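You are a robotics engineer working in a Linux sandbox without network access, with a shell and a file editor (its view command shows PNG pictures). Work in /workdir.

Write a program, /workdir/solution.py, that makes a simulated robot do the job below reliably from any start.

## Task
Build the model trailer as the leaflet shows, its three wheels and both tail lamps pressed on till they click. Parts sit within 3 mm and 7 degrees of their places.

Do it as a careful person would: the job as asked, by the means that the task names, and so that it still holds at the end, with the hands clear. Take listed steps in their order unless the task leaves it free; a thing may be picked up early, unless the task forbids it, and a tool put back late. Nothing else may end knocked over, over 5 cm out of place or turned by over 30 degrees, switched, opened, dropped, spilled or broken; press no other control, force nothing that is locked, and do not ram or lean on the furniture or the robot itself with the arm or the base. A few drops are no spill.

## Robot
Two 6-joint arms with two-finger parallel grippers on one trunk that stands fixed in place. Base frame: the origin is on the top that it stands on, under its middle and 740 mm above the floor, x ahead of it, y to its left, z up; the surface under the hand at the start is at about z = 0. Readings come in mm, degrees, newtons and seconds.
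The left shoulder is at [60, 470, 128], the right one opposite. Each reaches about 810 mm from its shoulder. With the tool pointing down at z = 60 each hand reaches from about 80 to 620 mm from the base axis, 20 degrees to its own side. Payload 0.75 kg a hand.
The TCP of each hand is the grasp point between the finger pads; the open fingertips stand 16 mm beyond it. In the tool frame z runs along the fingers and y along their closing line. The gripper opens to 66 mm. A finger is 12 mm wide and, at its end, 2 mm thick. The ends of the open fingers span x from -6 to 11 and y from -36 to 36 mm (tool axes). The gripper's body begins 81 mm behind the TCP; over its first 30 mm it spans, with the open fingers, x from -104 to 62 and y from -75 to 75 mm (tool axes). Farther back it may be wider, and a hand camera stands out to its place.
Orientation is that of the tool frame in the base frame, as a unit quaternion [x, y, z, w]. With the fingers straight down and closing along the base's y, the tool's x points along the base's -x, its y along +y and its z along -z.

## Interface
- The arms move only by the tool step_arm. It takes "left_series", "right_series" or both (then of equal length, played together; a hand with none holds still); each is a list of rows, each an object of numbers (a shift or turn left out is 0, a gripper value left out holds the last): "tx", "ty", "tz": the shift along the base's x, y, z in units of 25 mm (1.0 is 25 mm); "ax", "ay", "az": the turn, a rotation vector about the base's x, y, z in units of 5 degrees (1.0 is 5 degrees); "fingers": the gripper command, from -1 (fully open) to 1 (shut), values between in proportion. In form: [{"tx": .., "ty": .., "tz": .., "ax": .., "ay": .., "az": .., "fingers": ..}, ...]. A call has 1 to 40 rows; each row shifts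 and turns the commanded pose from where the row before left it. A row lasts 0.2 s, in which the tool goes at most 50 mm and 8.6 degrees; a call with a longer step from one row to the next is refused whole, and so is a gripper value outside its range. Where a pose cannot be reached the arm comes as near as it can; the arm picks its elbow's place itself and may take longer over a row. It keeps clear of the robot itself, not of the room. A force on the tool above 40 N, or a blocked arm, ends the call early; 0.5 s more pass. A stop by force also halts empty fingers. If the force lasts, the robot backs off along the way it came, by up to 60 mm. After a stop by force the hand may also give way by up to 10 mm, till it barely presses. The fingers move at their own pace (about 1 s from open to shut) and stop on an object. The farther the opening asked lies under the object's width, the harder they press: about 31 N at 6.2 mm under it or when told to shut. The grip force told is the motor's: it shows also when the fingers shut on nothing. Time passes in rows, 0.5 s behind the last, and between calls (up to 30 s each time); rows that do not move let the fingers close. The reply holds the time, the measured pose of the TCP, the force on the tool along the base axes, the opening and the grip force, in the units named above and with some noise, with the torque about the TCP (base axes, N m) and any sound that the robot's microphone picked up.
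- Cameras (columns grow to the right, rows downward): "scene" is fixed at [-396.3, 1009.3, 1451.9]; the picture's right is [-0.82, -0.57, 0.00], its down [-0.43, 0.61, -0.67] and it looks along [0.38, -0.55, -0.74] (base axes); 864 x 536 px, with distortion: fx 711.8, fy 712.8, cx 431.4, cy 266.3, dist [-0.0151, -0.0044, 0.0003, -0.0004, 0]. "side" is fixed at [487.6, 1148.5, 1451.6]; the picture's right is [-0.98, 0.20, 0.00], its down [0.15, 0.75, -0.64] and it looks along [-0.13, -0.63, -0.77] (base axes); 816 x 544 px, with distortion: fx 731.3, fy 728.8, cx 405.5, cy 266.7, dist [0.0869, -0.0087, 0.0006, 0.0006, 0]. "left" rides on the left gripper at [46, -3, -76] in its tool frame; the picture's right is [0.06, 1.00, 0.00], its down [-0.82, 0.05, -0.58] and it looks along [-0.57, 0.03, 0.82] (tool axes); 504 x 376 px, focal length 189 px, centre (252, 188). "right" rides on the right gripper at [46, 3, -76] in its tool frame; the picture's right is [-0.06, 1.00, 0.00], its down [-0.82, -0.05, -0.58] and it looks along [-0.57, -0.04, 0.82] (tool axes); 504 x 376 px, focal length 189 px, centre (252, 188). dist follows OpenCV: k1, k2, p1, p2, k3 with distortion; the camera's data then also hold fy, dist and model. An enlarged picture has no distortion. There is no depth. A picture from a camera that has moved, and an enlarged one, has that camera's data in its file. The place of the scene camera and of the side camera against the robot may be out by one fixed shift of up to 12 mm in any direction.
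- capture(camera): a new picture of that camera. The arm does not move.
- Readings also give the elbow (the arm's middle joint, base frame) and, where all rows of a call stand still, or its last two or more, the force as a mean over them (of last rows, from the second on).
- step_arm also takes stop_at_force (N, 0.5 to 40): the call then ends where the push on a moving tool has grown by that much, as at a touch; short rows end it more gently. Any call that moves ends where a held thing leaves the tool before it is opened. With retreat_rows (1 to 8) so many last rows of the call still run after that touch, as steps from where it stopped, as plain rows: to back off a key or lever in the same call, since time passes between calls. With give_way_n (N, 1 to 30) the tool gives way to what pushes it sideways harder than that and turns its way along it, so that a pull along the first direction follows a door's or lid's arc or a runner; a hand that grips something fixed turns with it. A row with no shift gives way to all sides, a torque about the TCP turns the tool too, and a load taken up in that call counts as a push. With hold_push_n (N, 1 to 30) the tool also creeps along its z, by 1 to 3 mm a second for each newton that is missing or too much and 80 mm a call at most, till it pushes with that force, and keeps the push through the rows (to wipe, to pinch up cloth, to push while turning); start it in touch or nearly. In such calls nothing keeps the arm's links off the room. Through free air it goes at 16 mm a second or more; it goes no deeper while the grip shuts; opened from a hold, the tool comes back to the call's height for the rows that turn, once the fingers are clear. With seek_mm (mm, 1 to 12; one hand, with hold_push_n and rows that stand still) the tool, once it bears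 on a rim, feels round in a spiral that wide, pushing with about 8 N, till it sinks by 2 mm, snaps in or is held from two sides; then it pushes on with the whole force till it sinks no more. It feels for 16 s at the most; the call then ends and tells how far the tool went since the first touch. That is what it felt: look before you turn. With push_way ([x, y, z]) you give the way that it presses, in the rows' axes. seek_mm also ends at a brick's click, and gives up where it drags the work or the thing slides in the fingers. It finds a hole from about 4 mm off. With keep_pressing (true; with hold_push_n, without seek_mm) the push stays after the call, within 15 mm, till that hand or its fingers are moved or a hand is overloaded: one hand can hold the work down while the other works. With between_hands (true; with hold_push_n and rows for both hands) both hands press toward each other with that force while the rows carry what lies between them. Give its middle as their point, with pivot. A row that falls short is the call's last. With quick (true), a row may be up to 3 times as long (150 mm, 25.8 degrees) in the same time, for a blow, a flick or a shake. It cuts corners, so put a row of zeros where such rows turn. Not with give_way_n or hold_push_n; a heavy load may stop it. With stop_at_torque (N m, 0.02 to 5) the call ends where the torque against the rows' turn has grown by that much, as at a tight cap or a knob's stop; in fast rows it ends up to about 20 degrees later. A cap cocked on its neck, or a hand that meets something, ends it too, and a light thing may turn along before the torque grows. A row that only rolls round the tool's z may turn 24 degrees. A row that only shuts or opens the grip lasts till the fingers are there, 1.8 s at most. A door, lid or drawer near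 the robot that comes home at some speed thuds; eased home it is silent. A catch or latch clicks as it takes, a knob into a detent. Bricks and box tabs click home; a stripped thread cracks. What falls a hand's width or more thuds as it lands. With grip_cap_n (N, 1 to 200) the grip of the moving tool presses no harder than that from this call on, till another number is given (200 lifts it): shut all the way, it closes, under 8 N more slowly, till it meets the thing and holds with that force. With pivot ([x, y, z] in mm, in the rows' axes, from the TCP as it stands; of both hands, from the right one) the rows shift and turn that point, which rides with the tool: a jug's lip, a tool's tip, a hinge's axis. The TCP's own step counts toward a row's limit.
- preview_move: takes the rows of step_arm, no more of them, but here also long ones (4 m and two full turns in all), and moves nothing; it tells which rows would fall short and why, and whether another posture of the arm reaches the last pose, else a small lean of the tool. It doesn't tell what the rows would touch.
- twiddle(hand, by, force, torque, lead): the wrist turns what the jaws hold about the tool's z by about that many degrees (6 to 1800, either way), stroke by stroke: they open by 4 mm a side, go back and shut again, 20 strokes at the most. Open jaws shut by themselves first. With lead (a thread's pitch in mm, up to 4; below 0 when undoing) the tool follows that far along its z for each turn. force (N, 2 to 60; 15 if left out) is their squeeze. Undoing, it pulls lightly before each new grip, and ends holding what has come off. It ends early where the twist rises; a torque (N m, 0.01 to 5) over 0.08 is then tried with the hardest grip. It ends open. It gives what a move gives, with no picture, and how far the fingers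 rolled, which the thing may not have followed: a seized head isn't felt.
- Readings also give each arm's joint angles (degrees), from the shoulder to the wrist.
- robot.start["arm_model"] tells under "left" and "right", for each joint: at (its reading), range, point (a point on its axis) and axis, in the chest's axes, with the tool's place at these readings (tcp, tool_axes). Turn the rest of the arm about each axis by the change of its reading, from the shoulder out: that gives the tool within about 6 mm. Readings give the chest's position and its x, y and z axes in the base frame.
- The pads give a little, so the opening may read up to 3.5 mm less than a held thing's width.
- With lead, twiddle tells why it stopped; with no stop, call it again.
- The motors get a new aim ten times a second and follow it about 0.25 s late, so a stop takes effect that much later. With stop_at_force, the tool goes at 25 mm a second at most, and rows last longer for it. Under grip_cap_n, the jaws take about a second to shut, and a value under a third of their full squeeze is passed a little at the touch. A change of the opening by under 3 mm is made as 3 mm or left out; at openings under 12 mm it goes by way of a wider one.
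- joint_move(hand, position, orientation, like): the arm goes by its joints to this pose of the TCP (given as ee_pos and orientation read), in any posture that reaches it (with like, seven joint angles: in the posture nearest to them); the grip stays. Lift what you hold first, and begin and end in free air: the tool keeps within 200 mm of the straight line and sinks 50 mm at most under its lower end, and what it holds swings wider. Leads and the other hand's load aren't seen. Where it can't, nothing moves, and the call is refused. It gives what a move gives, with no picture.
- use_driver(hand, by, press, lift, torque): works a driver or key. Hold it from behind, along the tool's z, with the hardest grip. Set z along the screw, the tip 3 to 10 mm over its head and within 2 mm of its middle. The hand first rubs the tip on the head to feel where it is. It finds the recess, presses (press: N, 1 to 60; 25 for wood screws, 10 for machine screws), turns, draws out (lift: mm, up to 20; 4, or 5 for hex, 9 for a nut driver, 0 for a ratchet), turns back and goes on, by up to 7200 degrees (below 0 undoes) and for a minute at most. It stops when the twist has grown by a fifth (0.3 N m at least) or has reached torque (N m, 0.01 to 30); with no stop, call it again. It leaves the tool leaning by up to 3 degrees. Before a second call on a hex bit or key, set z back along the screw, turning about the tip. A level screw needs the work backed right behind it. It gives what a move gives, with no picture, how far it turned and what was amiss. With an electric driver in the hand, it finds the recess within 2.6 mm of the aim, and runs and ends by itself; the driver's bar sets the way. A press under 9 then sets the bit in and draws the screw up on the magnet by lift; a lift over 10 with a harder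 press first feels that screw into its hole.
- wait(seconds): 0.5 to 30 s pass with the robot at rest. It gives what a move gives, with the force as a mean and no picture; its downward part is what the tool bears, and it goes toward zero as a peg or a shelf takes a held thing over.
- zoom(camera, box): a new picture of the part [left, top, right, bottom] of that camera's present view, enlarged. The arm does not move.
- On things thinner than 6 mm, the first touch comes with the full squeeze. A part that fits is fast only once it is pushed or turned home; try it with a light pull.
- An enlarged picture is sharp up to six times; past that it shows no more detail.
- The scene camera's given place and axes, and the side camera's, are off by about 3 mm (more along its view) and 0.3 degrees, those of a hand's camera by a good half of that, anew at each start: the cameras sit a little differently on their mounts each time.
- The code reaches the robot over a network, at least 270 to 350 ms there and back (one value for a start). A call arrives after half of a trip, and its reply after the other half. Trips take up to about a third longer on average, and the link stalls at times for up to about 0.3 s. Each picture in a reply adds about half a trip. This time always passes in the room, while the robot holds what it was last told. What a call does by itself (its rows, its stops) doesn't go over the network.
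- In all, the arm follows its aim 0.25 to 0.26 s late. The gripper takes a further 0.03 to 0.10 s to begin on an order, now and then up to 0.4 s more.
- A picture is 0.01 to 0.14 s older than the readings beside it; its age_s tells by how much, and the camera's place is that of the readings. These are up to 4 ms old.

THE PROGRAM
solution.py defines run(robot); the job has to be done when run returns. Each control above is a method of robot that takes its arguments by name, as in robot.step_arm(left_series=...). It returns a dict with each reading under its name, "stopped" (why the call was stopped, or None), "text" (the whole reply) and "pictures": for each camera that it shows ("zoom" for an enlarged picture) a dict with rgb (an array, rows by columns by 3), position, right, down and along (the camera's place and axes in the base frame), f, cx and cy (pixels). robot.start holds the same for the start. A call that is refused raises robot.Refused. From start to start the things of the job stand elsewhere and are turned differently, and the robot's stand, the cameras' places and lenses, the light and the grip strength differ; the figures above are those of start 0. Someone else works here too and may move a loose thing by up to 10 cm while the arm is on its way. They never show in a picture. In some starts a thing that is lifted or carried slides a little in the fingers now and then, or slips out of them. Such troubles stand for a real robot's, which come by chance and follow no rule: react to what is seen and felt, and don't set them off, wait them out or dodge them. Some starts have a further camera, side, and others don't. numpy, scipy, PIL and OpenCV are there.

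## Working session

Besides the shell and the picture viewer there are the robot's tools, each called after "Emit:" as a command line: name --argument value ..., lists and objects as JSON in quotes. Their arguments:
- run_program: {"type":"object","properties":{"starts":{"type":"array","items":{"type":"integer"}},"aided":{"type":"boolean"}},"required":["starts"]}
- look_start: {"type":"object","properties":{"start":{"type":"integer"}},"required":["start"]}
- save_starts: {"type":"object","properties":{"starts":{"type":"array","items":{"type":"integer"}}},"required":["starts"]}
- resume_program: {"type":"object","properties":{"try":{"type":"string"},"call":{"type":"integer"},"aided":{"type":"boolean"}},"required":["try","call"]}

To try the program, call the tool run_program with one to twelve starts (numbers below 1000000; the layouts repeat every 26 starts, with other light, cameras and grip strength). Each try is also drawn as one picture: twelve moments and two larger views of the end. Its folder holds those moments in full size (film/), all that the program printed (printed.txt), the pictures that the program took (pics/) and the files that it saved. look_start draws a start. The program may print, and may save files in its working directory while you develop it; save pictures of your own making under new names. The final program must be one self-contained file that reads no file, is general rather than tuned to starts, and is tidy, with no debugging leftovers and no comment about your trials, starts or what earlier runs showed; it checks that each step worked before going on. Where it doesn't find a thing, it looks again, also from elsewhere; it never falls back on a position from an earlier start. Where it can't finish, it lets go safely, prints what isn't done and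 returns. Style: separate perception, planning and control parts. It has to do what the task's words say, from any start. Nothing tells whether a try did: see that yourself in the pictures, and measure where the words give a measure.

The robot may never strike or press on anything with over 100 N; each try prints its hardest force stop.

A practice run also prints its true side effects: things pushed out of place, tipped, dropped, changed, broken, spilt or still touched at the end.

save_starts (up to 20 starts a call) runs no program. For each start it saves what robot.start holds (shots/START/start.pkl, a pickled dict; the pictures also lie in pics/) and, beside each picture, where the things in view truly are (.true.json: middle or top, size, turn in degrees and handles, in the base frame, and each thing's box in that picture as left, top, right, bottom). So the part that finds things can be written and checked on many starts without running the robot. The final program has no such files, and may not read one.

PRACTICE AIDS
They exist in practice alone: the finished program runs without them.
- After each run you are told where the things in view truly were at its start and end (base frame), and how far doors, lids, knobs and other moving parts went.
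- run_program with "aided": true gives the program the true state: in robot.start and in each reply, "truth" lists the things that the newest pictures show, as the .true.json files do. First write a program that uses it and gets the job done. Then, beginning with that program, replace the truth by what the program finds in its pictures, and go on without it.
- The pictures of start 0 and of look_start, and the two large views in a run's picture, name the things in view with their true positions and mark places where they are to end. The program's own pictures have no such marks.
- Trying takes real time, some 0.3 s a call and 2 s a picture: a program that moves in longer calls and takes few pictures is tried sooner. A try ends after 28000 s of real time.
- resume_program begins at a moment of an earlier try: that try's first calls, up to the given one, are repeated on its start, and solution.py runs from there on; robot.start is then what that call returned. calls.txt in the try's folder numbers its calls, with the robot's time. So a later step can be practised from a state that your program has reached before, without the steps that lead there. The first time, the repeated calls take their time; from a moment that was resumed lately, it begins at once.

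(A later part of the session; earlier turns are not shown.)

```bash
cd /workdir; cat src/14_parts.py src/20_vision.py
```

```text
# =============================================================================
# The loose parts. Each frame lies in the middle of the underside; a wheel's lies
# in the middle of the tyre, with the stub pointing down.
# =============================================================================

def rounded(length, width, height, rounding, seam=None):
    s = Shape(1.2, smooth=True)
    lo, hi = np.array([-length / 2, -width / 2, 0]), np.array([length / 2, width / 2, height])
    s.box_edges(lo, hi, rounding)
    s.block(lo + 0.25 * rounding, hi - 0.25 * rounding)
    for T in (np.eye(4), rot_z(180)) if seam else ():
        s.line((hi[0], lo[1] + rounding, seam), (hi[0], hi[1] - rounding, seam), X, X, kind=GROOVE, T=T, weight=0.5)
        s.line((lo[0] + rounding, hi[1], seam), (hi[0] - rounding, hi[1], seam), Y, Y, kind=GROOVE, T=T, weight=0.5)
    return s


def wheel_shape():
    s = Shape(1.5, smooth=True, clarity=0.8)
    s.tint = DARKER
    s.rod(26, -8.5, 8.5)
    for face in (1, -1):
        s.ring(26, face * 8.8, face, 1, 0.1, weight=0.5)
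        for T in map(rot_z, range(0, 360, 45)):
            s.block((17, -8, 0), (20, 8, 9.9), T @ rot_x(90 - 90 * face))
            s.line((18, -7.5, face * 10.1), (18, 7.5, face * 10.1), unit((1, 0, 4 * face)), unit((-1, 0, 4 * face)), T=T, weight=0.5)
    s.tint = LIGHTER
    s.ring(13.25, 9.4, kind=PAINT, weight=1.5)
    s.ring(13, -8.4, -1, kind=PAINT, weight=1.5)
    s.tint = STEEL
    s.rod(2.1, -21, -12, weight=0.5)
    s.ring(2.1, -21, -1, 1, 0.5, weight=0.5)
    return s


def mudguard_shape():
    s = Shape(1.5, clarity=0.88)
    s.box((-18, -12, 14), (18, 12, 18), 0.1, "-x +x")
    top, foot = np.array([18, 0, 18]), np.array([32.3, 0, 4])
    slope = unit(foot - top)
    for M in mirrors(sy=(1,)):
        s.box((32.3, -12, 0), (46, 12, 4), 0.2, "-x", M)
        s.ring(2.95, 4, 1, -1, 0.1, T=M @ shift(39))
        s.box((0, -12, -4), (norm(foot - top), 12, 0), 0.1, "-x +x",
              M @ pose(np.array([slope, Y, np.cross(slope, Y)]).T, top))
        s.line(top - 12 * Y, top + 12 * Y, Z, np.cross(slope, Y), T=M)
    return s


def lamp_shape():
    s = Shape(1.2, smooth=True)
    s.box_edges((-5.9, -8.9, 0), (5.9, 8.9, 10), 1.2, "+z")
    s.box_edges((-6.2, -9, 10), (6.2, 9, 15.2), 2.4, "-z")
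    s.block((-5.6, -8.6, 0.4), (5.6, 8.6, 14.5))
    for T in (np.eye(4), rot_z(180)):
        s.line((5.8, -7, 9.9), (5.8, 7, 9.9), X, X, kind=GROOVE, T=T, weight=0.5)
        s.line((-4, 8.6, 9.9), (4, 8.6, 9.9), Y, Y, kind=GROOVE, T=T, weight=0.5)
        s.line((2.4, -4.4, 0), (2.4, 4.4, 0), -Z, -Z, kind=PAINT, T=T)
        s.line((-2.4, 4.4, 0), (2.4, 4.4, 0), -Z, -Z, kind=PAINT, T=T)
    return s


def can_shape():
    s = rounded(14, 29, 34.4, 3)
    s.clarity = 0.88
    s.box((-1.3, -8.7, 37.4), (1.3, 8.7, 39.5), 0.7, weight=0.5)
    return s


def bottle_shape():
    s = Shape(1.2, smooth=True, clarity=0.82)
    s.rod(10, 0, 25)
    s.drum(7, 0, 31)
    s.ring(10, 33, 1, 1, 8.6)
    s.tint = ANY
    s.ring(10, 0, -1, 1, 1, weight=0.5)
    s.rod(2.9, 33, 37)
    s.ring(2.9, 38, 1, 1, 0.3)
    return s


def rack_shape():
    s = Shape(2.5, clarity=0.85)
    for M in mirrors():
        s.box((-6, -6, 0), (6, 6, 8), 0.7, "-x -y", M @ shift(75, 43))
        s.ring(3, 8, 1, -1, 0.2, T=M @ shift(75, 43))
        s.box((29, 25.5, 8), (39, 29, 13), 0.5, "", M, 0.5)
        s.box((35.5, 10, 8), (39, 20, 13), 0.5, "", M, 0.5)
    for y in (-43, 43):
        s.box((-69, y - 5, 0), (69, y + 5, 8), 0.8, "-x +x")
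    for x in (-75, -34, 0, 34, 75):
        s.box((x - 5, -38, 0), (x + 5, 38, 8), 0.8, "-y +y")
    return s


def board_shape(length):
    s = Shape(1.5)
    s.box((-length / 2, -2, 0), (length / 2, 2, 32), 0.8)
    s.edges[np.abs(s.edges[:, 4]) > 0.9, 14] = 5
    s.edges[np.abs(s.edges[:, 5]) > 0.9, 14] = 2
    return s


def tent_shape():
    s = rounded(70, 50, 20.4, 3.8)
    s.tint = ANY
    for x in (-19.05, -16.85, 16.85, 19.05):
        s.line((x, -8, 20.4), (x, 8, 20.4), Z, Z, kind=PAINT, weight=2)
    return s


class Kind:
    """A sort of part. Its colour holds the ranges of hue, saturation and brightness; its telltale
    is the share of these that nothing round it has. A grip is a point between the fingertips, the
    closing axis and the width there. The part stays put with one of its ups pointing upward."""

    def __init__(self, name, shape, colour, grips, ups=(Z,), turns=2, telltale=True):
        self.name, self.shape, self.grips = name, shape, grips
        shape.colour, shape.telltale = colour, colour if telltale is True else telltale
        self.symmetries = [rot_z(360 * k / turns) for k in range(turns)]
        self.round = shape.round = turns > 2
        self.points = shape.surface()
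        self.nose = self.points[self.points[:, 2] < self.points[:, 2].min() + 0.5]
        self.middle = (self.points.min(0) + self.points.max(0)) / 2
        self.radius = np.linalg.norm(self.points - self.middle, axis=1).max()
        self.rests = [shift(z=-(self.points @ up).min()) @ aligning(up, Z) for up in ups]

    def nearest(self, T, other):
        """The pose that looks like T and is turned least from another."""
        if self.round:
            return pose((aligning(other[:3, 2], T[:3, 2]) @ other)[:3, :3], T[:3, 3])
        return min((T @ S for S in self.symmetries), key=lambda U: norm(difference(U, other)[3:]))


WOOD, PLANKS = ((24, 44), (0.42, 0.9), (25, 300)), ((27, 41), (0.59, 0.85), (25, 300))
WHEEL = Kind("wheel", wheel_shape(), ((-180, 180), (0, 0.22), (0, 70)),
             [((0, 0, 0), Y, 52.4), ((18, 0, 0), Z, 20)], (X, -Z, unit((0.45, 0, 1))), 24)
MUDGUARD = Kind("mudguard", mudguard_shape(), ((60, 130), (0.12, 0.9), (15, 300)),
                [((0, 0, 16), Y, 24), ((38, 0, 2), Y, 24), ((39, 6, 2), Z, 4), ((39, -6, 2), Z, 4)], (Z, Y, -Z))
LAMP = Kind("tail lamp", lamp_shape(), ((10, 48), (0.4, 9), (15, 300)),
            [((0, 0, 10.5), Y, 18), ((1.5, 0, 10.5), Y, 18), ((2.8, 0, 10.5), Y, 18), ((2.8, 0, 5), Y, 18), ((0, 0, 8), X, 12),
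             ((0, 4, 9), X, 12), ((6.5, 0, 9), Y, 18, 2), ((8, 0, 9), Y, 18, 4), ((0, 9, 9), X, 12, 2), ((0, 11, 9), X, 12, 4)],
            (Z, X, Y, -Z), telltale=((20, 45), (0.75, 9), (15, 300)))
CHEST = Kind("tool chest", rounded(44, 28, 24, 1.6, 18.3), ((45, 65), (0.7, 9), (15, 300)),
             [((0, 0, 15), Y, 28), ((0, 0, 15), X, 44)], (Z, Y, X))
CAN = Kind("jerry can", can_shape(), ((-20, 18), (0.4, 9), (15, 300)),
           [((0, 0, 25), Y, 29), ((2, 0, 25), Y, 29), ((0, 0, 25), X, 14)], (Z, X, Y))
BOTTLE = Kind("gas bottle", bottle_shape(), ((-180, -60), (0.1, 9), (15, 300)), [((0, 0, 20), Y, 20)], (Z, X), 24,
              ((-170, -100), (0.3, 9), (15, 300)))
BOARD_GRIPS = [((0, 0, 22), Y, 4), ((30, 3.8, 16), Z, 32), ((-30, 3.8, 16), Z, 32)]
LONG_BOARD = Kind("long board", board_shape(139), WOOD, BOARD_GRIPS, (Z, Y), telltale=PLANKS)
SHORT_BOARD = Kind("short board", board_shape(75), WOOD, BOARD_GRIPS, (Z, Y), telltale=PLANKS)
RACK = Kind("roof rack", rack_shape(), ((-180, 180), (0, 0.2), (40, 300)), [((0, 0, 5), X, 10), ((0, 0, 6), X, 10)], telltale=None)
TENT = Kind("tent case", tent_shape(), ((28, 60), (0.15, 0.5), (35, 300)), [((0, 0, 12), Y, 50)], telltale=None)
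BOARDS = (LONG_BOARD, SHORT_BOARD)
KINDS = (WHEEL, MUDGUARD, LAMP, CHEST, CAN, BOTTLE, RACK, TENT, *BOARDS)


# =============================================================================
# Perception: fitting shapes to the edges in pictures
# =============================================================================

# Brightness and two colour differences, which count more because they hold less grain.
TONES = np.array([[1 / 3, 1 / 3, 1 / 3], [1, 0, -1], [0.6, -1.2, 0.6]], np.float32)
STEEL_GREY = (-180, 180), (0, 0.25), (40, 300)


class View:
    """A picture with its camera; T is the camera's pose in the frame that poses are fitted in.
    Its doubt is how much less a thing's outline counts where the thing's colour goes on beyond it."""

    def __init__(self, picture, cast=0j):
        self.rgb = np.asarray(picture["rgb"])
        self.height, self.width = self.rgb.shape[:2]
        self.f = float(picture["f"])
        self.focal = np.array([self.f, picture.get("fy", self.f)])
        self.centre = np.array([picture["cx"], picture["cy"]]) - 0.5
        self.dist = list(picture.get("dist", (0, 0)))[:2]
        axes = np.array([picture[k] for k in ("right", "down", "along")]).T
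        self.given = pose(Rotation.from_matrix(axes).as_matrix(), picture["position"])
        self.T = self.given
        self.screens, self.doubt = [], 0.9
        self.cast, self.masks = cast, {}
        self.smooth = cv2.GaussianBlur(self.rgb.astype(np.float32), (0, 0), 0.7)
        self.tones = cv2.transform(self.smooth, TONES)

    def moved(self, T, screens=None):
        """The same picture with its camera at another pose. Screens are the (shape, pose, margin)
        of things that block the view."""
        view = copy.copy(self)
        view.T = T
        view.screens = self.screens if screens is None else list(screens)
        return view

    def chroma(self):
        """Each pixel's hue and saturation as one complex number, and its brightness."""
        red, green, blue = cv2.split(np.log(self.smooth + 8))
        return red - (green + blue) / 2 + np.complex64(0.866j) * (green - blue), np.exp((red + green + blue) / 3)

    def grey(self):
        """The colour cast that the camera gives to the grey table."""
        chroma, light = self.chroma()
        grey = chroma[(np.abs(chroma - 0.1) < 0.2) & (light > 80)]
        return complex(np.median(grey.real), np.median(grey.imag)) if len(grey) > 1000 else self.cast

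    def mask(self, colour):
        """1 for the pixels within these ranges of hue, saturation and brightness."""
        if colour not in self.masks:
            chroma, light = self.chroma()
            values = np.angle(chroma - self.cast, deg=True), np.abs(chroma - self.cast), light
            self.masks[colour] = np.all([(lo <= v) & (v <= hi) for v, (lo, hi) in zip(values, colour)], 0).astype(np.float32)
        return self.masks[colour]

    def project(self, points):
        local = (np.asarray(points, float) - self.T[:3, 3]) @ self.T[:3, :3]
        plane = local[..., :2] / np.maximum(local[..., 2:], 1e-3)
        if self.dist[0]:
            r2 = np.minimum((plane ** 2).sum(-1, keepdims=True), 1)
            plane = plane * (1 + self.dist[0] * r2 + self.dist[1] * r2 ** 2)
        return self.centre + self.focal * plane

    def ray(self, pixels):
        plane = (np.asarray(pixels, float) - self.centre) / self.focal
        plane = plane / (1 + self.dist[0] * (plane ** 2).sum(-1, keepdims=True))
        return np.concatenate([plane, np.ones_like(plane[..., :1])], -1) @ self.T[:3, :3].T

    def on_level(self, pixels, z):
        rays = self.ray(pixels)
        return self.T[:3, 3] + rays * (z - self.T[2, 3]) / np.minimum(rays[..., 2:], -1e-3)

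    def scale(self, point):
        """Pixels per mm at this point."""
        return self.f / max((point - self.T[:3, 3]) @ self.T[:3, 2], 1.)

    def shows(self, pixels, margin=3):
        return ((pixels > margin) & (pixels < np.array([self.width, self.height]) - 1 - margin)).all(-1)


def sample(image, pixels):
    """The image at an array (n, m, 2) of pixel places."""
    return cv2.remap(image, pixels.astype(np.float32), None, cv2.INTER_LINEAR, borderMode=cv2.BORDER_REPLICATE)


class Outline:
    """The edge points of a shape that one view should show, in the shape's own frame."""

    def __init__(self, shape, T, view, screens=(), most=900):
        eye = apply(inv(T), view.T[:3, 3])
        rows, places, out, plainness = shape.outline(eye)
        keep = np.flatnonzero(view.shows(view.project(apply(T, places))))
        for other, U, grow in view.screens + list(screens):
            to_other = inv(U) @ T
            keep = keep[~other.hides(apply(to_other, eye), apply(to_other, places[keep]), grow)]
        keep = keep[np.linspace(0, len(keep) - 1, min(len(keep), most)).astype(int)]
        keep = keep[~shape.hides(eye, places[keep] + 0.6 * unit(eye - places[keep]), -0.35)]
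        rim = np.zeros(len(places), bool)
        if shape.telltale:
            rim[keep] = ~shape.hides(eye, places[keep] + 0.6 * out[keep], slack=-200)
            keep = keep[rim[keep] | (shape.edges[rows[keep], 15] != DARKER)]
        self.shape, self.view, self.rows = shape, view, rows[keep]
        self.places, self.out, self.plainness, self.rim = places[keep], out[keep], plainness[keep], rim[keep]
        edges = shape.edges[self.rows]
        self.tangents, self.kinds, self.weights, self.tints = edges[:, 3:6], *edges[:, 13:].T

    def pixels(self, T):
        """Where the points lie in the picture, and the outward normals there."""
        project = self.view.project
        pixels = project(apply(T, self.places))
        along = unit(project(apply(T, self.places + 0.1 * self.tangents)) - pixels)
        normals = along[:, ::-1] * (1, -1)
        outward = project(apply(T, self.places + 0.1 * self.out)) - pixels
        normals[(normals * outward).sum(1) < 0] *= -1
        return pixels, normals

    def measure(self, T, reach):
        """Finds the few best edges within reach (pixels) across each point."""
        self.origin, self.normals = pixels, normals = self.pixels(T)
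        stride = max(1., reach / 25)
        steps = stride * np.arange(-int(reach / stride) - 3, int(reach / stride) + 4)
        line = pixels[:, None] + steps[:, None] * normals[:, None]
        side = 1.5 * normals[:, None, ::-1] * (1, -1)
        before, middle, after = (sample(self.view.tones, line + k * side) for k in (-1, 0, 1))
        profile = (before + middle + after) / 3
        across = np.sqrt(((profile[:, 3:-1] - profile[:, 1:-3]) ** 2).sum(2)) / 2
        lengthwise = np.sqrt(((after - before)[:, 2:-2] ** 2).sum(2)) / 3
        response = across - 0.7 * lengthwise
        grey = profile[..., 0]
        valley = np.abs((grey[:, 4:] + grey[:, :-4]) / 2 - grey[:, 2:-2]) - np.abs(grey[:, 4:] - grey[:, :-4]) / 4
        grooves = self.kinds == GROOVE
        response[grooves] = 0.6 * valley[grooves]
        left, mid, right = response[:, :-2], response[:, 1:-1], response[:, 2:]
        peaks = np.where((mid >= left) & (mid > right), np.maximum(100 * mid / (grey[:, 3:-3] + 25), 0), 0)
        fitting = self.colouring(line, grey) if self.shape.colour else 1
        merits = fitting * peaks ** 2 / (peaks ** 2 + 1.5 ** 2) * np.sqrt(
            np.minimum(1, peaks / ((fitting * peaks).max(1, keepdims=True) + 1e-6)))
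        best = np.argsort(-merits, axis=1)[:, :4]
        fine = np.clip((left - right) / (2 * np.minimum(left + right - 2 * mid, -1e-6)), -0.5, 0.5)
        self.offsets = steps[3:-3][best] + stride * np.take_along_axis(fine, best, 1)
        self.merits = np.take_along_axis(merits, best, 1)

    def colouring(self, line, grey):
        """How well the colours on both sides of each place on the lines suit the shape's edge."""
        def sides(values):
            return (values[:, :-6] + values[:, 1:-5]) / 2, (values[:, 5:-1] + values[:, 6:]) / 2

        def shares(colour):
            return sides(sample(self.view.mask(colour), line))

        own = np.minimum(1, 1.6 * shares(self.shape.colour)[0])
        beyond = shares(self.shape.telltale or self.shape.colour)[1]
        steel = np.minimum(1, 1.6 * shares(STEEL_GREY)[0]) if (self.tints == STEEL).any() else 0
        darkening = np.subtract(*sides(np.log(grey + 8))[::-1]) / 0.2
        suits = own * (1 - self.view.doubt * self.rim[:, None] * beyond ** 2), 1, own * darkening, -darkening, steel
        return np.clip(np.choose(self.tints.astype(int)[:, None], suits), 0.02, 1)

    def match(self, T, spread):
        """For each point: how far off its likeliest edge lies, and how much that counts."""
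        moved = ((self.view.project(apply(T, self.places)) - self.origin) * self.normals).sum(1)
        errors = self.offsets - moved[:, None]
        odds = self.merits * np.exp(-0.5 * (errors / spread) ** 2)
        total = odds.sum(1)
        return (odds * errors).sum(1) / (total + 1e-9), total / (total + 0.25) * 1.25

    def slopes(self, T):
        """Pixels across each point per mm of shift and per degree of turn of the shape."""
        camera = self.view.T
        world = apply(T, self.places)
        local = (world - camera[:3, 3]) @ camera[:3, :3]
        depth = local[:, 2:]
        pull = np.hstack([self.normals, -(self.normals * local[:, :2]).sum(1, keepdims=True) / depth])
        pull = (pull * self.view.f / depth) @ camera[:3, :3].T
        return np.hstack([pull, np.cross(world - T[:3, 3], pull) * RAD])


class Fit:
    """A fitted pose, the share of its visible edges that were found, and its certainty."""

    def __init__(self, T, support=0., count=0, information=np.zeros((6, 6)), outlines=()):
        self.T, self.support, self.count = T, support, count
        self.information, self.outlines = information, outlines
        self.score = support * count / (count + 10)

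    def unless(self, other, lead=0.08):
        """This fit, unless another is clearly better."""
        return other if other.score > self.score + lead else self


def share_found(found, sought):
    """The share of the edges that were found, from the second moments of their normals. It is
    less where those that run one way are missing, since the shape may then slide along the others."""
    share = np.trace(found) / np.trace(sought)
    found, sought = (M + (0.01 * np.trace(M) + 1e-9) * np.eye(3) for M in (found, sought))
    weakest = np.linalg.eigvals(np.linalg.solve(sought, found)).real.min()
    return min(share, (share + weakest) / 2 + 0.1)


def certainty(mm, degrees, axes=np.eye(4)):
    """The information matrix of a pose that may be off by so much along and about these axes."""
    sigma = np.concatenate([np.broadcast_to(mm, 3), np.broadcast_to(degrees, 3)]).astype(float)
    R = np.kron(np.eye(2), axes[:3, :3])
    return R @ np.diag(sigma ** -2) @ R.T


def fit_shape(shape, start, views, prior, reach=2., screens=(), anchor=None):
    """Moves a shape from start onto the edges that lie within reach (mm) in the views.
    prior is the certainty that holds it to the anchor pose (by default to start)."""
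    T = start
    anchor = start if anchor is None else anchor
    result = Fit(start)
    for mm in np.geomspace(reach, 0.4, 2 + (reach > 2.2) + (reach > 6.5)):
        outlines = [o for o in (Outline(shape, T, view, screens) for view in views) if len(o.places) > 3]
        if not outlines:
            return Fit(start)
        spans = []
        for o in outlines:
            distance = np.median((apply(T, o.places) - o.view.T[:3, 3]) @ o.view.T[:3, 2])
            scale = o.view.f / distance
            spans.append((max(1.2, 0.6 * mm * scale), max(0.7, 0.15 * scale)))
            o.measure(T, 2.2 * spans[-1][0] + 1)
        for stage in np.linspace(0, 1, 6):
            information, pull, tally = np.zeros((6, 6)), np.zeros(6), np.zeros((2, 3, 3))
            for o, (wide, narrow) in zip(outlines, spans):
                spread = max(narrow, wide * 0.4 ** stage)
                errors, trust = o.match(T, spread)
                slopes = o.slopes(T)
                weighted = slopes.T * (trust * o.weights / (2 * spread) ** 2)
                information += weighted @ slopes
                pull += weighted @ errors
                across = unit(slopes[:, :3])
                counted = across.T * o.weights * o.plainness
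                tally += counted * trust @ across, counted @ across
            no_spin = certainty(FAR, (FAR, FAR, 0.01 if shape.round else FAR), T)
            T = nudged(T, np.linalg.solve(information + prior + no_spin, pull + prior @ difference(T, anchor)))
        result = Fit(T, share_found(*tally) / shape.clarity, sum(len(o.places) for o in outlines), information, outlines)
    return result


def seek_shape(shape, start, views, prior, steps, good=0.8, screens=()):
    """The fit near start or, failing a good one, a clearly better one from start nudged by one of these steps."""
    best = near = fit_shape(shape, start, views, prior, 2.5, screens)
    for step in [np.zeros(6), *steps]:
        if best.support > good:
            break
        best = max(best, fit_shape(shape, nudged(start, np.pad(step, (0, 6 - len(step)))), views, prior, 6, screens), key=lambda f: f.score)
    return near.unless(best, 0.05)


def direction_bins(normals):
    return np.round(np.arctan2(normals[:, 1], normals[:, 0]) * 8 / np.pi).astype(int) % 8


def edge_maps(rgb, blur):
    """For eight directions, how near (within blur pixels) each pixel is to an edge across it."""
    shrink = min(1., 1.5 / blur)
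    tones = cv2.transform(100 * np.log(rgb + 25), TONES)
    if shrink < 1:
        tones = cv2.resize(tones, None, fx=shrink, fy=shrink, interpolation=cv2.INTER_AREA)
    gx, gy = (cv2.Sobel(tones, cv2.CV_32F, *order, scale=1 / 8) for order in ((1, 0), (0, 1)))
    xx, xy, yy = (cv2.transform(m, np.ones((1, 3), np.float32)) for m in (gx * gx, gx * gy, gy * gy))
    maps = []
    for angle in np.arange(8) * np.pi / 8:
        c, s = float(np.cos(angle)), float(np.sin(angle))
        power = np.maximum(c * c * xx + 2 * c * s * xy + s * s * yy, 0)
        clean = power / (power + 12 * np.maximum(xx + yy - power, 0) + 6)
        near = cv2.GaussianBlur(clean, (0, 0), 0.8)
        maps.append(near - 0.5 * cv2.blur(clean, (13, 13)))
    return np.stack(maps), shrink


def search_shape(shape, poses, view, shifts, blur, screens=(), best=3, most=250):
    """Tries each pose at each shift (mm) against the view; gives the best few with their scores."""
    maps, shrink = edge_maps(view.smooth, blur)
    found = []
    for T in poses:
        outline = Outline(shape, T, view, screens, most)
        if len(outline.places) < 8:
            continue
        bins = direction_bins(outline.pixels(T)[1])
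        pixels = view.project(apply(T, outline.places) + shifts[:, None])
        inside = view.shows(pixels, 1 / shrink)
        cells = np.where(inside[..., None], (pixels + 0.5) * shrink, 0).astype(int)
        weights = outline.weights * outline.plainness * np.where(outline.kinds == GROOVE, 0.3, 1)
        scores = (maps[bins, cells[..., 1], cells[..., 0]] * inside) @ weights / weights.sum()
        found.append((scores.max(), shift(*shifts[scores.argmax()]) @ T))
    return sorted(found, key=lambda f: -f[0])[:best]


def grid(reach, step, axes=(X, Y)):
    """Shifts on a square grid, within reach of no shift."""
    ticks = np.arange(-int(reach / step), int(reach / step) + 1) * step
    cells = np.array(list(itertools.product(ticks, repeat=len(axes)))) @ np.array(axes)
    return cells[np.linalg.norm(cells, axis=1) <= reach + 1e-6]
```

```bash
cd /workdir; cat src/25_calib.py src/28_detect.py
```

```text
# =============================================================================
# Perception: where the hands and their cameras truly are
# =============================================================================

class Calibration:
    """The errors of an arm's readings: the offsets of its joints, and how far its base, its
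    fingers and its camera sit off their given places."""

    JOINTS, BASE, TOOL, CAMERA = slice(0, 6), slice(6, 12), slice(12, 15), slice(15, 18)
    SPREAD = np.array([1, 0.6, 0.8, 3, 2, 5] + [2, 2, 2, 0.5, 0.5, 0.01] + [1.2, 1.2, 1] + [0.2, 0.2, 0.1])

    def __init__(self, shoulder, given_mount):
        self.shoulder, self.given_mount = shoulder, given_mount
        self.camera_shift = np.zeros(3)
        self.set(np.zeros(len(self.SPREAD)))

    def set(self, errors):
        self.errors = errors.copy()
        self.base = nudged(shift(*self.shoulder), errors[self.BASE])
        self.mount = nudged(self.given_mount, np.concatenate([self.camera_shift, errors[self.CAMERA]]))

    def tool(self, q):
        return self.base @ chain(np.zeros(3), q + self.errors[self.JOINTS])[0] @ shift(*self.errors[self.TOOL])

    def joints(self, T):
        flange = inv(self.base) @ T @ shift(*-self.errors[self.TOOL])
        return joints_for(np.zeros(3), flange) - self.errors[self.JOINTS]

    def fit_fingers(self, finger_views):
        """Finds the camera's place on the hand from (view, opening) pairs of the fingers."""
        views = {side: [view.moved(shift(0, -side * gap / 2) @ self.given_mount, ()) for view, gap in finger_views]
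                 for side in FINGERS}
        prior = certainty(3, 0.02)
        T = np.eye(4)
        for reach in (4, 1.5, 1):
            fits = [fit_shape(FINGERS[side], T, views[side], prior, reach) for side in FINGERS]
            total = prior + sum(f.information for f in fits)
            T = nudged(T, np.linalg.solve(total, sum(f.information @ difference(T, f.T) for f in fits)))
        if min(f.support for f in fits) < 0.6:
            return False
        self.camera_shift = -T[:3, 3]
        self.set(self.errors)
        return True


def calibrate(sightings, chassis):
    """Finds the errors that make all sightings show one level chassis. A sighting holds a calibration,
    the joint angles, a view and the chassis' fit in it. Gives the chassis and each sighting's misfit."""
    calibrations = list(dict.fromkeys(c for c, *_ in sightings))
    floor = np.diag([0.25] * 3 + [0.05] * 3) ** 2
    weights = [np.linalg.cholesky(np.linalg.inv(np.linalg.inv(f.information) + floor)).T for *_, f in sightings]
    count = 6 * len(sightings)

    def placed(x):
        return nudged(chassis, np.array([x[0], x[1], 0, 0, 0, x[2]]))

    def misfits(x):
        for c, errors in zip(calibrations, np.split(x[3:], len(calibrations))):
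            c.set(errors)
        seen = [w @ difference(placed(x), c.tool(q) @ c.mount @ inv(view.T) @ f.T)
                for w, (c, q, view, f) in zip(weights, sightings)]
        return np.concatenate(seen + [c.errors / c.SPREAD for c in calibrations])

    x = np.concatenate([np.zeros(3)] + [c.errors for c in calibrations])
    for robust in (1e3, 4, 2):
        now = misfits(x)
        slopes = np.array([(misfits(x + step) - now) / 1e-3 for step in 1e-3 * np.eye(len(x))])
        trust = np.ones(len(now))
        trust[:count] = 1 / (1 + (now[:count] / robust) ** 2)
        x = x - np.linalg.solve(slopes * trust @ slopes.T, slopes * trust @ now)
    return placed(x), np.linalg.norm(misfits(x)[:count].reshape(-1, 6), axis=1)


# =============================================================================
# Perception: telling the parts in a picture
# =============================================================================

# The heights of the table, of a tray and of the battens on it.
LEVELS = (0., 6., 14.)


def open_pixels(view):
    """1 where none of the view's screens shows."""
    pixels = np.stack(np.meshgrid(np.arange(2, view.width, 4), np.arange(2, view.height, 4)), -1)
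    ends = view.on_level(pixels.reshape(-1, 2), 0)
    free = np.ones(len(ends), bool)
    for shape, T, grow in view.screens:
        free[free] = ~shape.hides(apply(inv(T), view.T[:3, 3]), apply(inv(T), ends[free]), grow + 1)
    return cv2.resize(free.reshape(pixels.shape[:2]).astype(np.uint8), (view.width, view.height))


def blob_places(kind, view, free):
    """The places of the patches that have a part's telltale colour and about its size."""
    mask = cv2.morphologyEx(view.mask(kind.shape.telltale or kind.shape.colour).astype(np.uint8) & free, cv2.MORPH_CLOSE, None)
    _, _, stats, centres = cv2.connectedComponentsWithStats(cv2.morphologyEx(mask, cv2.MORPH_OPEN, np.ones((5, 5))))
    places = []
    for (_, _, width, height, area), centre in zip(stats[1:], centres[1:]):
        place = view.on_level(centre, 4 + apply(kind.rests[0], kind.middle)[2])
        size = kind.radius * view.scale(place)
        if 0.15 < area / size ** 2 < 6 and size / 2 < max(width, height) < 4.5 * size:
            places.append((area, place))
    return [(place, None) for _, place in sorted(places, key=lambda p: -p[0])[:6]]


def outline_places(kind, view, free, most=3, cell=1.5):
    """The places and lies at which the picture, seen from straight above, has a part's outline."""
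    corners = view.on_level([(0, 0), (view.width, 0), (0, view.height), (view.width, view.height)], 0)[:, :2]
    lo, hi = np.maximum(corners.min(0), (0, -620)), np.minimum(corners.max(0), (620, 620))
    cells = np.stack(np.meshgrid(*(np.arange(a, b, cell) for a, b in zip(lo, hi)), 0), -1)[:, :, 0]
    pad = int(kind.radius / cell) + 2
    found = []
    for rest in kind.rests:
        rest = shift(*-apply(rest, kind.middle)[:2]) @ rest
        rows, points, out, _ = kind.shape.outline(apply(inv(rest), 1e4 * Z))
        points, out, weights = apply(rest, points), out @ rest[:3, :3].T, kind.shape.edges[rows, 14]
        keep = (np.arange(len(rows)) % (len(rows) // 120 + 1) == 0) | (weights > 1)
        height = LEVELS[1] + np.median(points[:, 2])
        pixels = view.project(cells + height * Z)
        maps = edge_maps(sample(view.smooth, pixels), 1.5)[0] * view.shows(pixels) * sample(free, pixels)
        maps = np.pad(maps, ((0, 0), (pad, pad), (pad, pad)))
        best, yaws = np.zeros((2, *cells.shape[:2]), np.float32)
        for yaw in np.arange(0, 180, 2.):
            R = rot_z(yaw)[:2, :3]
            total = np.zeros_like(best)
            for (x, y), k, w in zip(np.round(points[keep] @ R.T / cell).astype(int) + pad,
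                                    direction_bins(out[keep] @ R.T), weights[keep] / weights[keep].sum()):
                total += np.float32(w) * maps[k, y:y + best.shape[0], x:x + best.shape[1]]
            yaws[total > best] = yaw
            best = np.maximum(best, total)
        best *= sample(cv2.dilate(view.mask(kind.shape.colour), None), pixels)
        peaks = (best == cv2.dilate(best, np.ones((25, 25), np.uint8))) & (best > 0.08)
        found += [(best[y, x], cells[y, x] + height * Z, rot_z(yaws[y, x]) @ rest) for y, x in np.argwhere(peaks)]
    return [(place, lie) for _, place, lie in sorted(found, key=lambda f: -f[0])[:most]]


def lying_flat(kind, T):
    """T, turned about the part's middle into the nearest way of resting."""
    ups = [T[:3, :3] @ S[:3, :3] @ rest[2, :3] for rest in kind.rests for S in kind.symmetries]
    middle = apply(T, kind.middle)
    return shift(*middle) @ aligning(max(ups, key=lambda up: up[2]), Z) @ shift(*-middle) @ T


def evidence(shape, T, views):
    """How many more of a shape's edges are found at this pose than are missed."""
    total = 0.
    for outline in (Outline(shape, T, view) for view in views):
        if len(outline.places):
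            outline.measure(T, 5)
            total += (outline.match(T, 1.5)[1] - 0.6)[outline.tints != DARKER].sum()
    return total


def fit_lying(kind, start, views, reach):
    """Fits a part that lies on the table or a tray, or that leans on something. One view
    tells the height only roughly, so that it is taken to be one of the levels."""
    def bottom(T):
        return apply(T, kind.points)[:, 2].min()

    def at_height(T, height):
        sight = apply(T, kind.middle) - views[0].T[:3, 3]
        return shift(*sight * (height - bottom(T)) / sight[2]) @ T

    rough = fit_shape(kind.shape, start, views[:1], certainty((20, 20, 3), (1, 1, 20)), reach)
    fits = []
    for height in LEVELS if bottom(start) < 30 else [bottom(rough.T)]:
        flat = at_height(lying_flat(kind, rough.T), height)
        fit = fit_shape(kind.shape, flat, views, certainty((20, 20, 0.4 if len(views) == 1 else 3), (0.1, 0.1, 20)), 2.5)
        fits.append((fit.support - 0.002 * abs(height - bottom(start)), fit))
    best = max(fits, key=lambda f: f[0])[1]
    leaning = fit_shape(kind.shape, at_height(rough.T, bottom(best.T)), views, certainty((20, 20, 3), (6, 6, 20)), 3)
    if leaning.support > best.support + 0.08:
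        best = leaning
    best.T = at_height(best.T, max(-1, bottom(best.T)))
    return best


def fit_resting(kind, start, views, reach):
    """Fits a loose part. A wheel or a lamp, which looks much the same turned over, is tried both ways."""
    fit = fit_lying(kind, start, views, reach)
    if kind not in (WHEEL, LAMP):
        return fit
    height, bias = (15.2, 3) if kind is LAMP else (0, 0)
    over = fit_lying(kind, fit.T @ shift(z=height) @ rot_x(180), views, 2.5)
    return max(fit, over, key=lambda f: evidence(kind.shape, f.T, views) + 30 * f.support + bias * f.T[2, 2])


def distinct(found, degrees):
    """The poses of a search, less those that are turned by under so much from a better one."""
    poses = []
    for _, T in found:
        if all(norm(difference(T, U)[3:]) > degrees for U in poses):
            poses.append(T)
    return poses


def identify(kind, view, place, lie=None, reach=12.):
    """The best fit of a part whose middle is near a place, lying about so or else in any way."""
    step = min(20, 4 / kind.radius / RAD)
    if lie is None:
        lies = [rot_z(yaw) @ rest for rest in kind.rests
                for yaw in np.arange(0, 360 if abs(rest[2, 2]) < 0.95 else 1 if kind.round else 180, step)]
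    else:
        lies = [rot_z(yaw) @ lie for yaw in step * np.arange(-1, 1.1, 0.5)]
    poses = []
    for T in lies:
        middle = apply(T, kind.middle)
        height = LEVELS[1] + middle[2] - apply(T, kind.points)[:, 2].min()
        sight = place - view.T[:3, 3]
        spot = place + (sight * (height - place[2]) / sight[2] if lie is None else 0)
        poses.append(shift(*(spot - middle)[:2], height - middle[2]) @ T)
    found = search_shape(kind.shape, poses, view, grid(reach, 2), max(1.5, 2 * view.scale(place)), best=40, most=120)
    rough = [fit_shape(kind.shape, T, [view], certainty((20, 20, 4), (2, 2, 20)), 5) for T in distinct(found, 2.5 * step)[:6]]
    fits = [fit_resting(kind, f.T, [view], 2) for f in sorted(rough, key=lambda f: -f.score)[:2]]
    return max(fits, key=lambda f: f.score, default=Fit(poses[0]))


def identify_fallen(kind, view, place):
    """Fits of a part that may lie at any height and slant, near the line of sight to a place."""
    sight, step = place - view.T[:3, 3], 1.5 + kind.radius / 30
    lies = [rot_z(yaw) @ turn(tilt) @ rest for rest in kind.rests for tilt in grid(40, 20)
            for yaw in np.arange(0, 360, 2.2 * step / kind.radius / RAD)]
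    poses = [shift(*place + sight * (height - place[2]) / sight[2] - apply(T, kind.middle)) @ T
             for T in lies for height in np.linspace(15, 100, 3 + int(kind.radius / 40))]
    found = search_shape(kind.shape, poses, view.moved(view.T, ()), grid(max(6, 0.6 * kind.radius), step),
                         max(1.5, step * view.scale(place)), best=300, most=120)
    rough = [fit_shape(kind.shape, T, [view], certainty(15, 12), 3 * step) for T in distinct(found, 15)[:25]]
    return [fit_shape(kind.shape, fit.T, [view], certainty(10, 6), 2.5) for fit in rough]


def both_ends_found(fit):
    """Whether the edges at both ends along x were found, as they are not for a short board on a long one."""
    outline = fit.outlines[0]
    trust = outline.match(fit.T, 1.)[1]
    length = outline.shape.edges[:, 0].max() - 0.3
    return all(trust[end].sum() > 0.45 * end.sum() + 1 for end in (outline.places[:, 0] > length, outline.places[:, 0] < -length))


def convincing(kind, fit, view):
    """Whether most of the part is in view, and most of that was found."""
    whole = copy.copy(view)
    whole.screens, whole.centre, whole.width, whole.height = [], view.centre + FAR, 2 * FAR, 2 * FAR
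    return (fit.support > 0.7 and fit.count > 0.55 * len(Outline(kind.shape, fit.T, whole).places)
            and (kind not in BOARDS or both_ends_found(fit)))


def stand_foot(view, nearest=430, farthest=620):
    """The x of the first long edge across the table, which is the foot of the leaflet's stand."""
    xs, ys = np.arange(nearest, farthest, 2.), np.arange(-110, 91, 4.)
    strengths = []
    for slope in np.arange(-0.12, 0.13, 0.02):
        cells = np.stack(np.broadcast_arrays(xs[:, None] + slope * ys, ys, 0.), -1)
        before, after = (view.project(cells + step * X) for step in (-2, 2))
        change = np.abs(np.log((sample(view.tones, after)[..., 0] + 8) / (sample(view.tones, before)[..., 0] + 8)))
        strengths.append(np.median(change * view.shows(before) * view.shows(after), axis=1))
    trace("stand", xs[np.argmax(np.max(strengths, 0) > 0.2)], np.max(strengths, 0)[:80].reshape(-1, 4).max(1), view=view)
    return xs[np.argmax(np.max(strengths, 0) > 0.2)]


def search_chassis(trailer, view, centre, reach, yaws, prior):
    """The best fit of the chassis, with its middle within reach of centre, at one of these yaws."""
    poses = [shift(*centre[:2]) @ rot_z(yaw) @ shift(*-CHASSIS_MIDDLE[:2]) for yaw in yaws]
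    scale = view.f / norm(view.T[:3, 3] - (*centre[:2], DECK))
    found = search_shape(trailer, poses, view, grid(reach, 5), max(1.5, 3.5 * scale), best=6)
    return max((fit_shape(trailer, T, [view], prior, 6) for _, T in found), key=lambda f: f.score, default=Fit(poses[0]))
```

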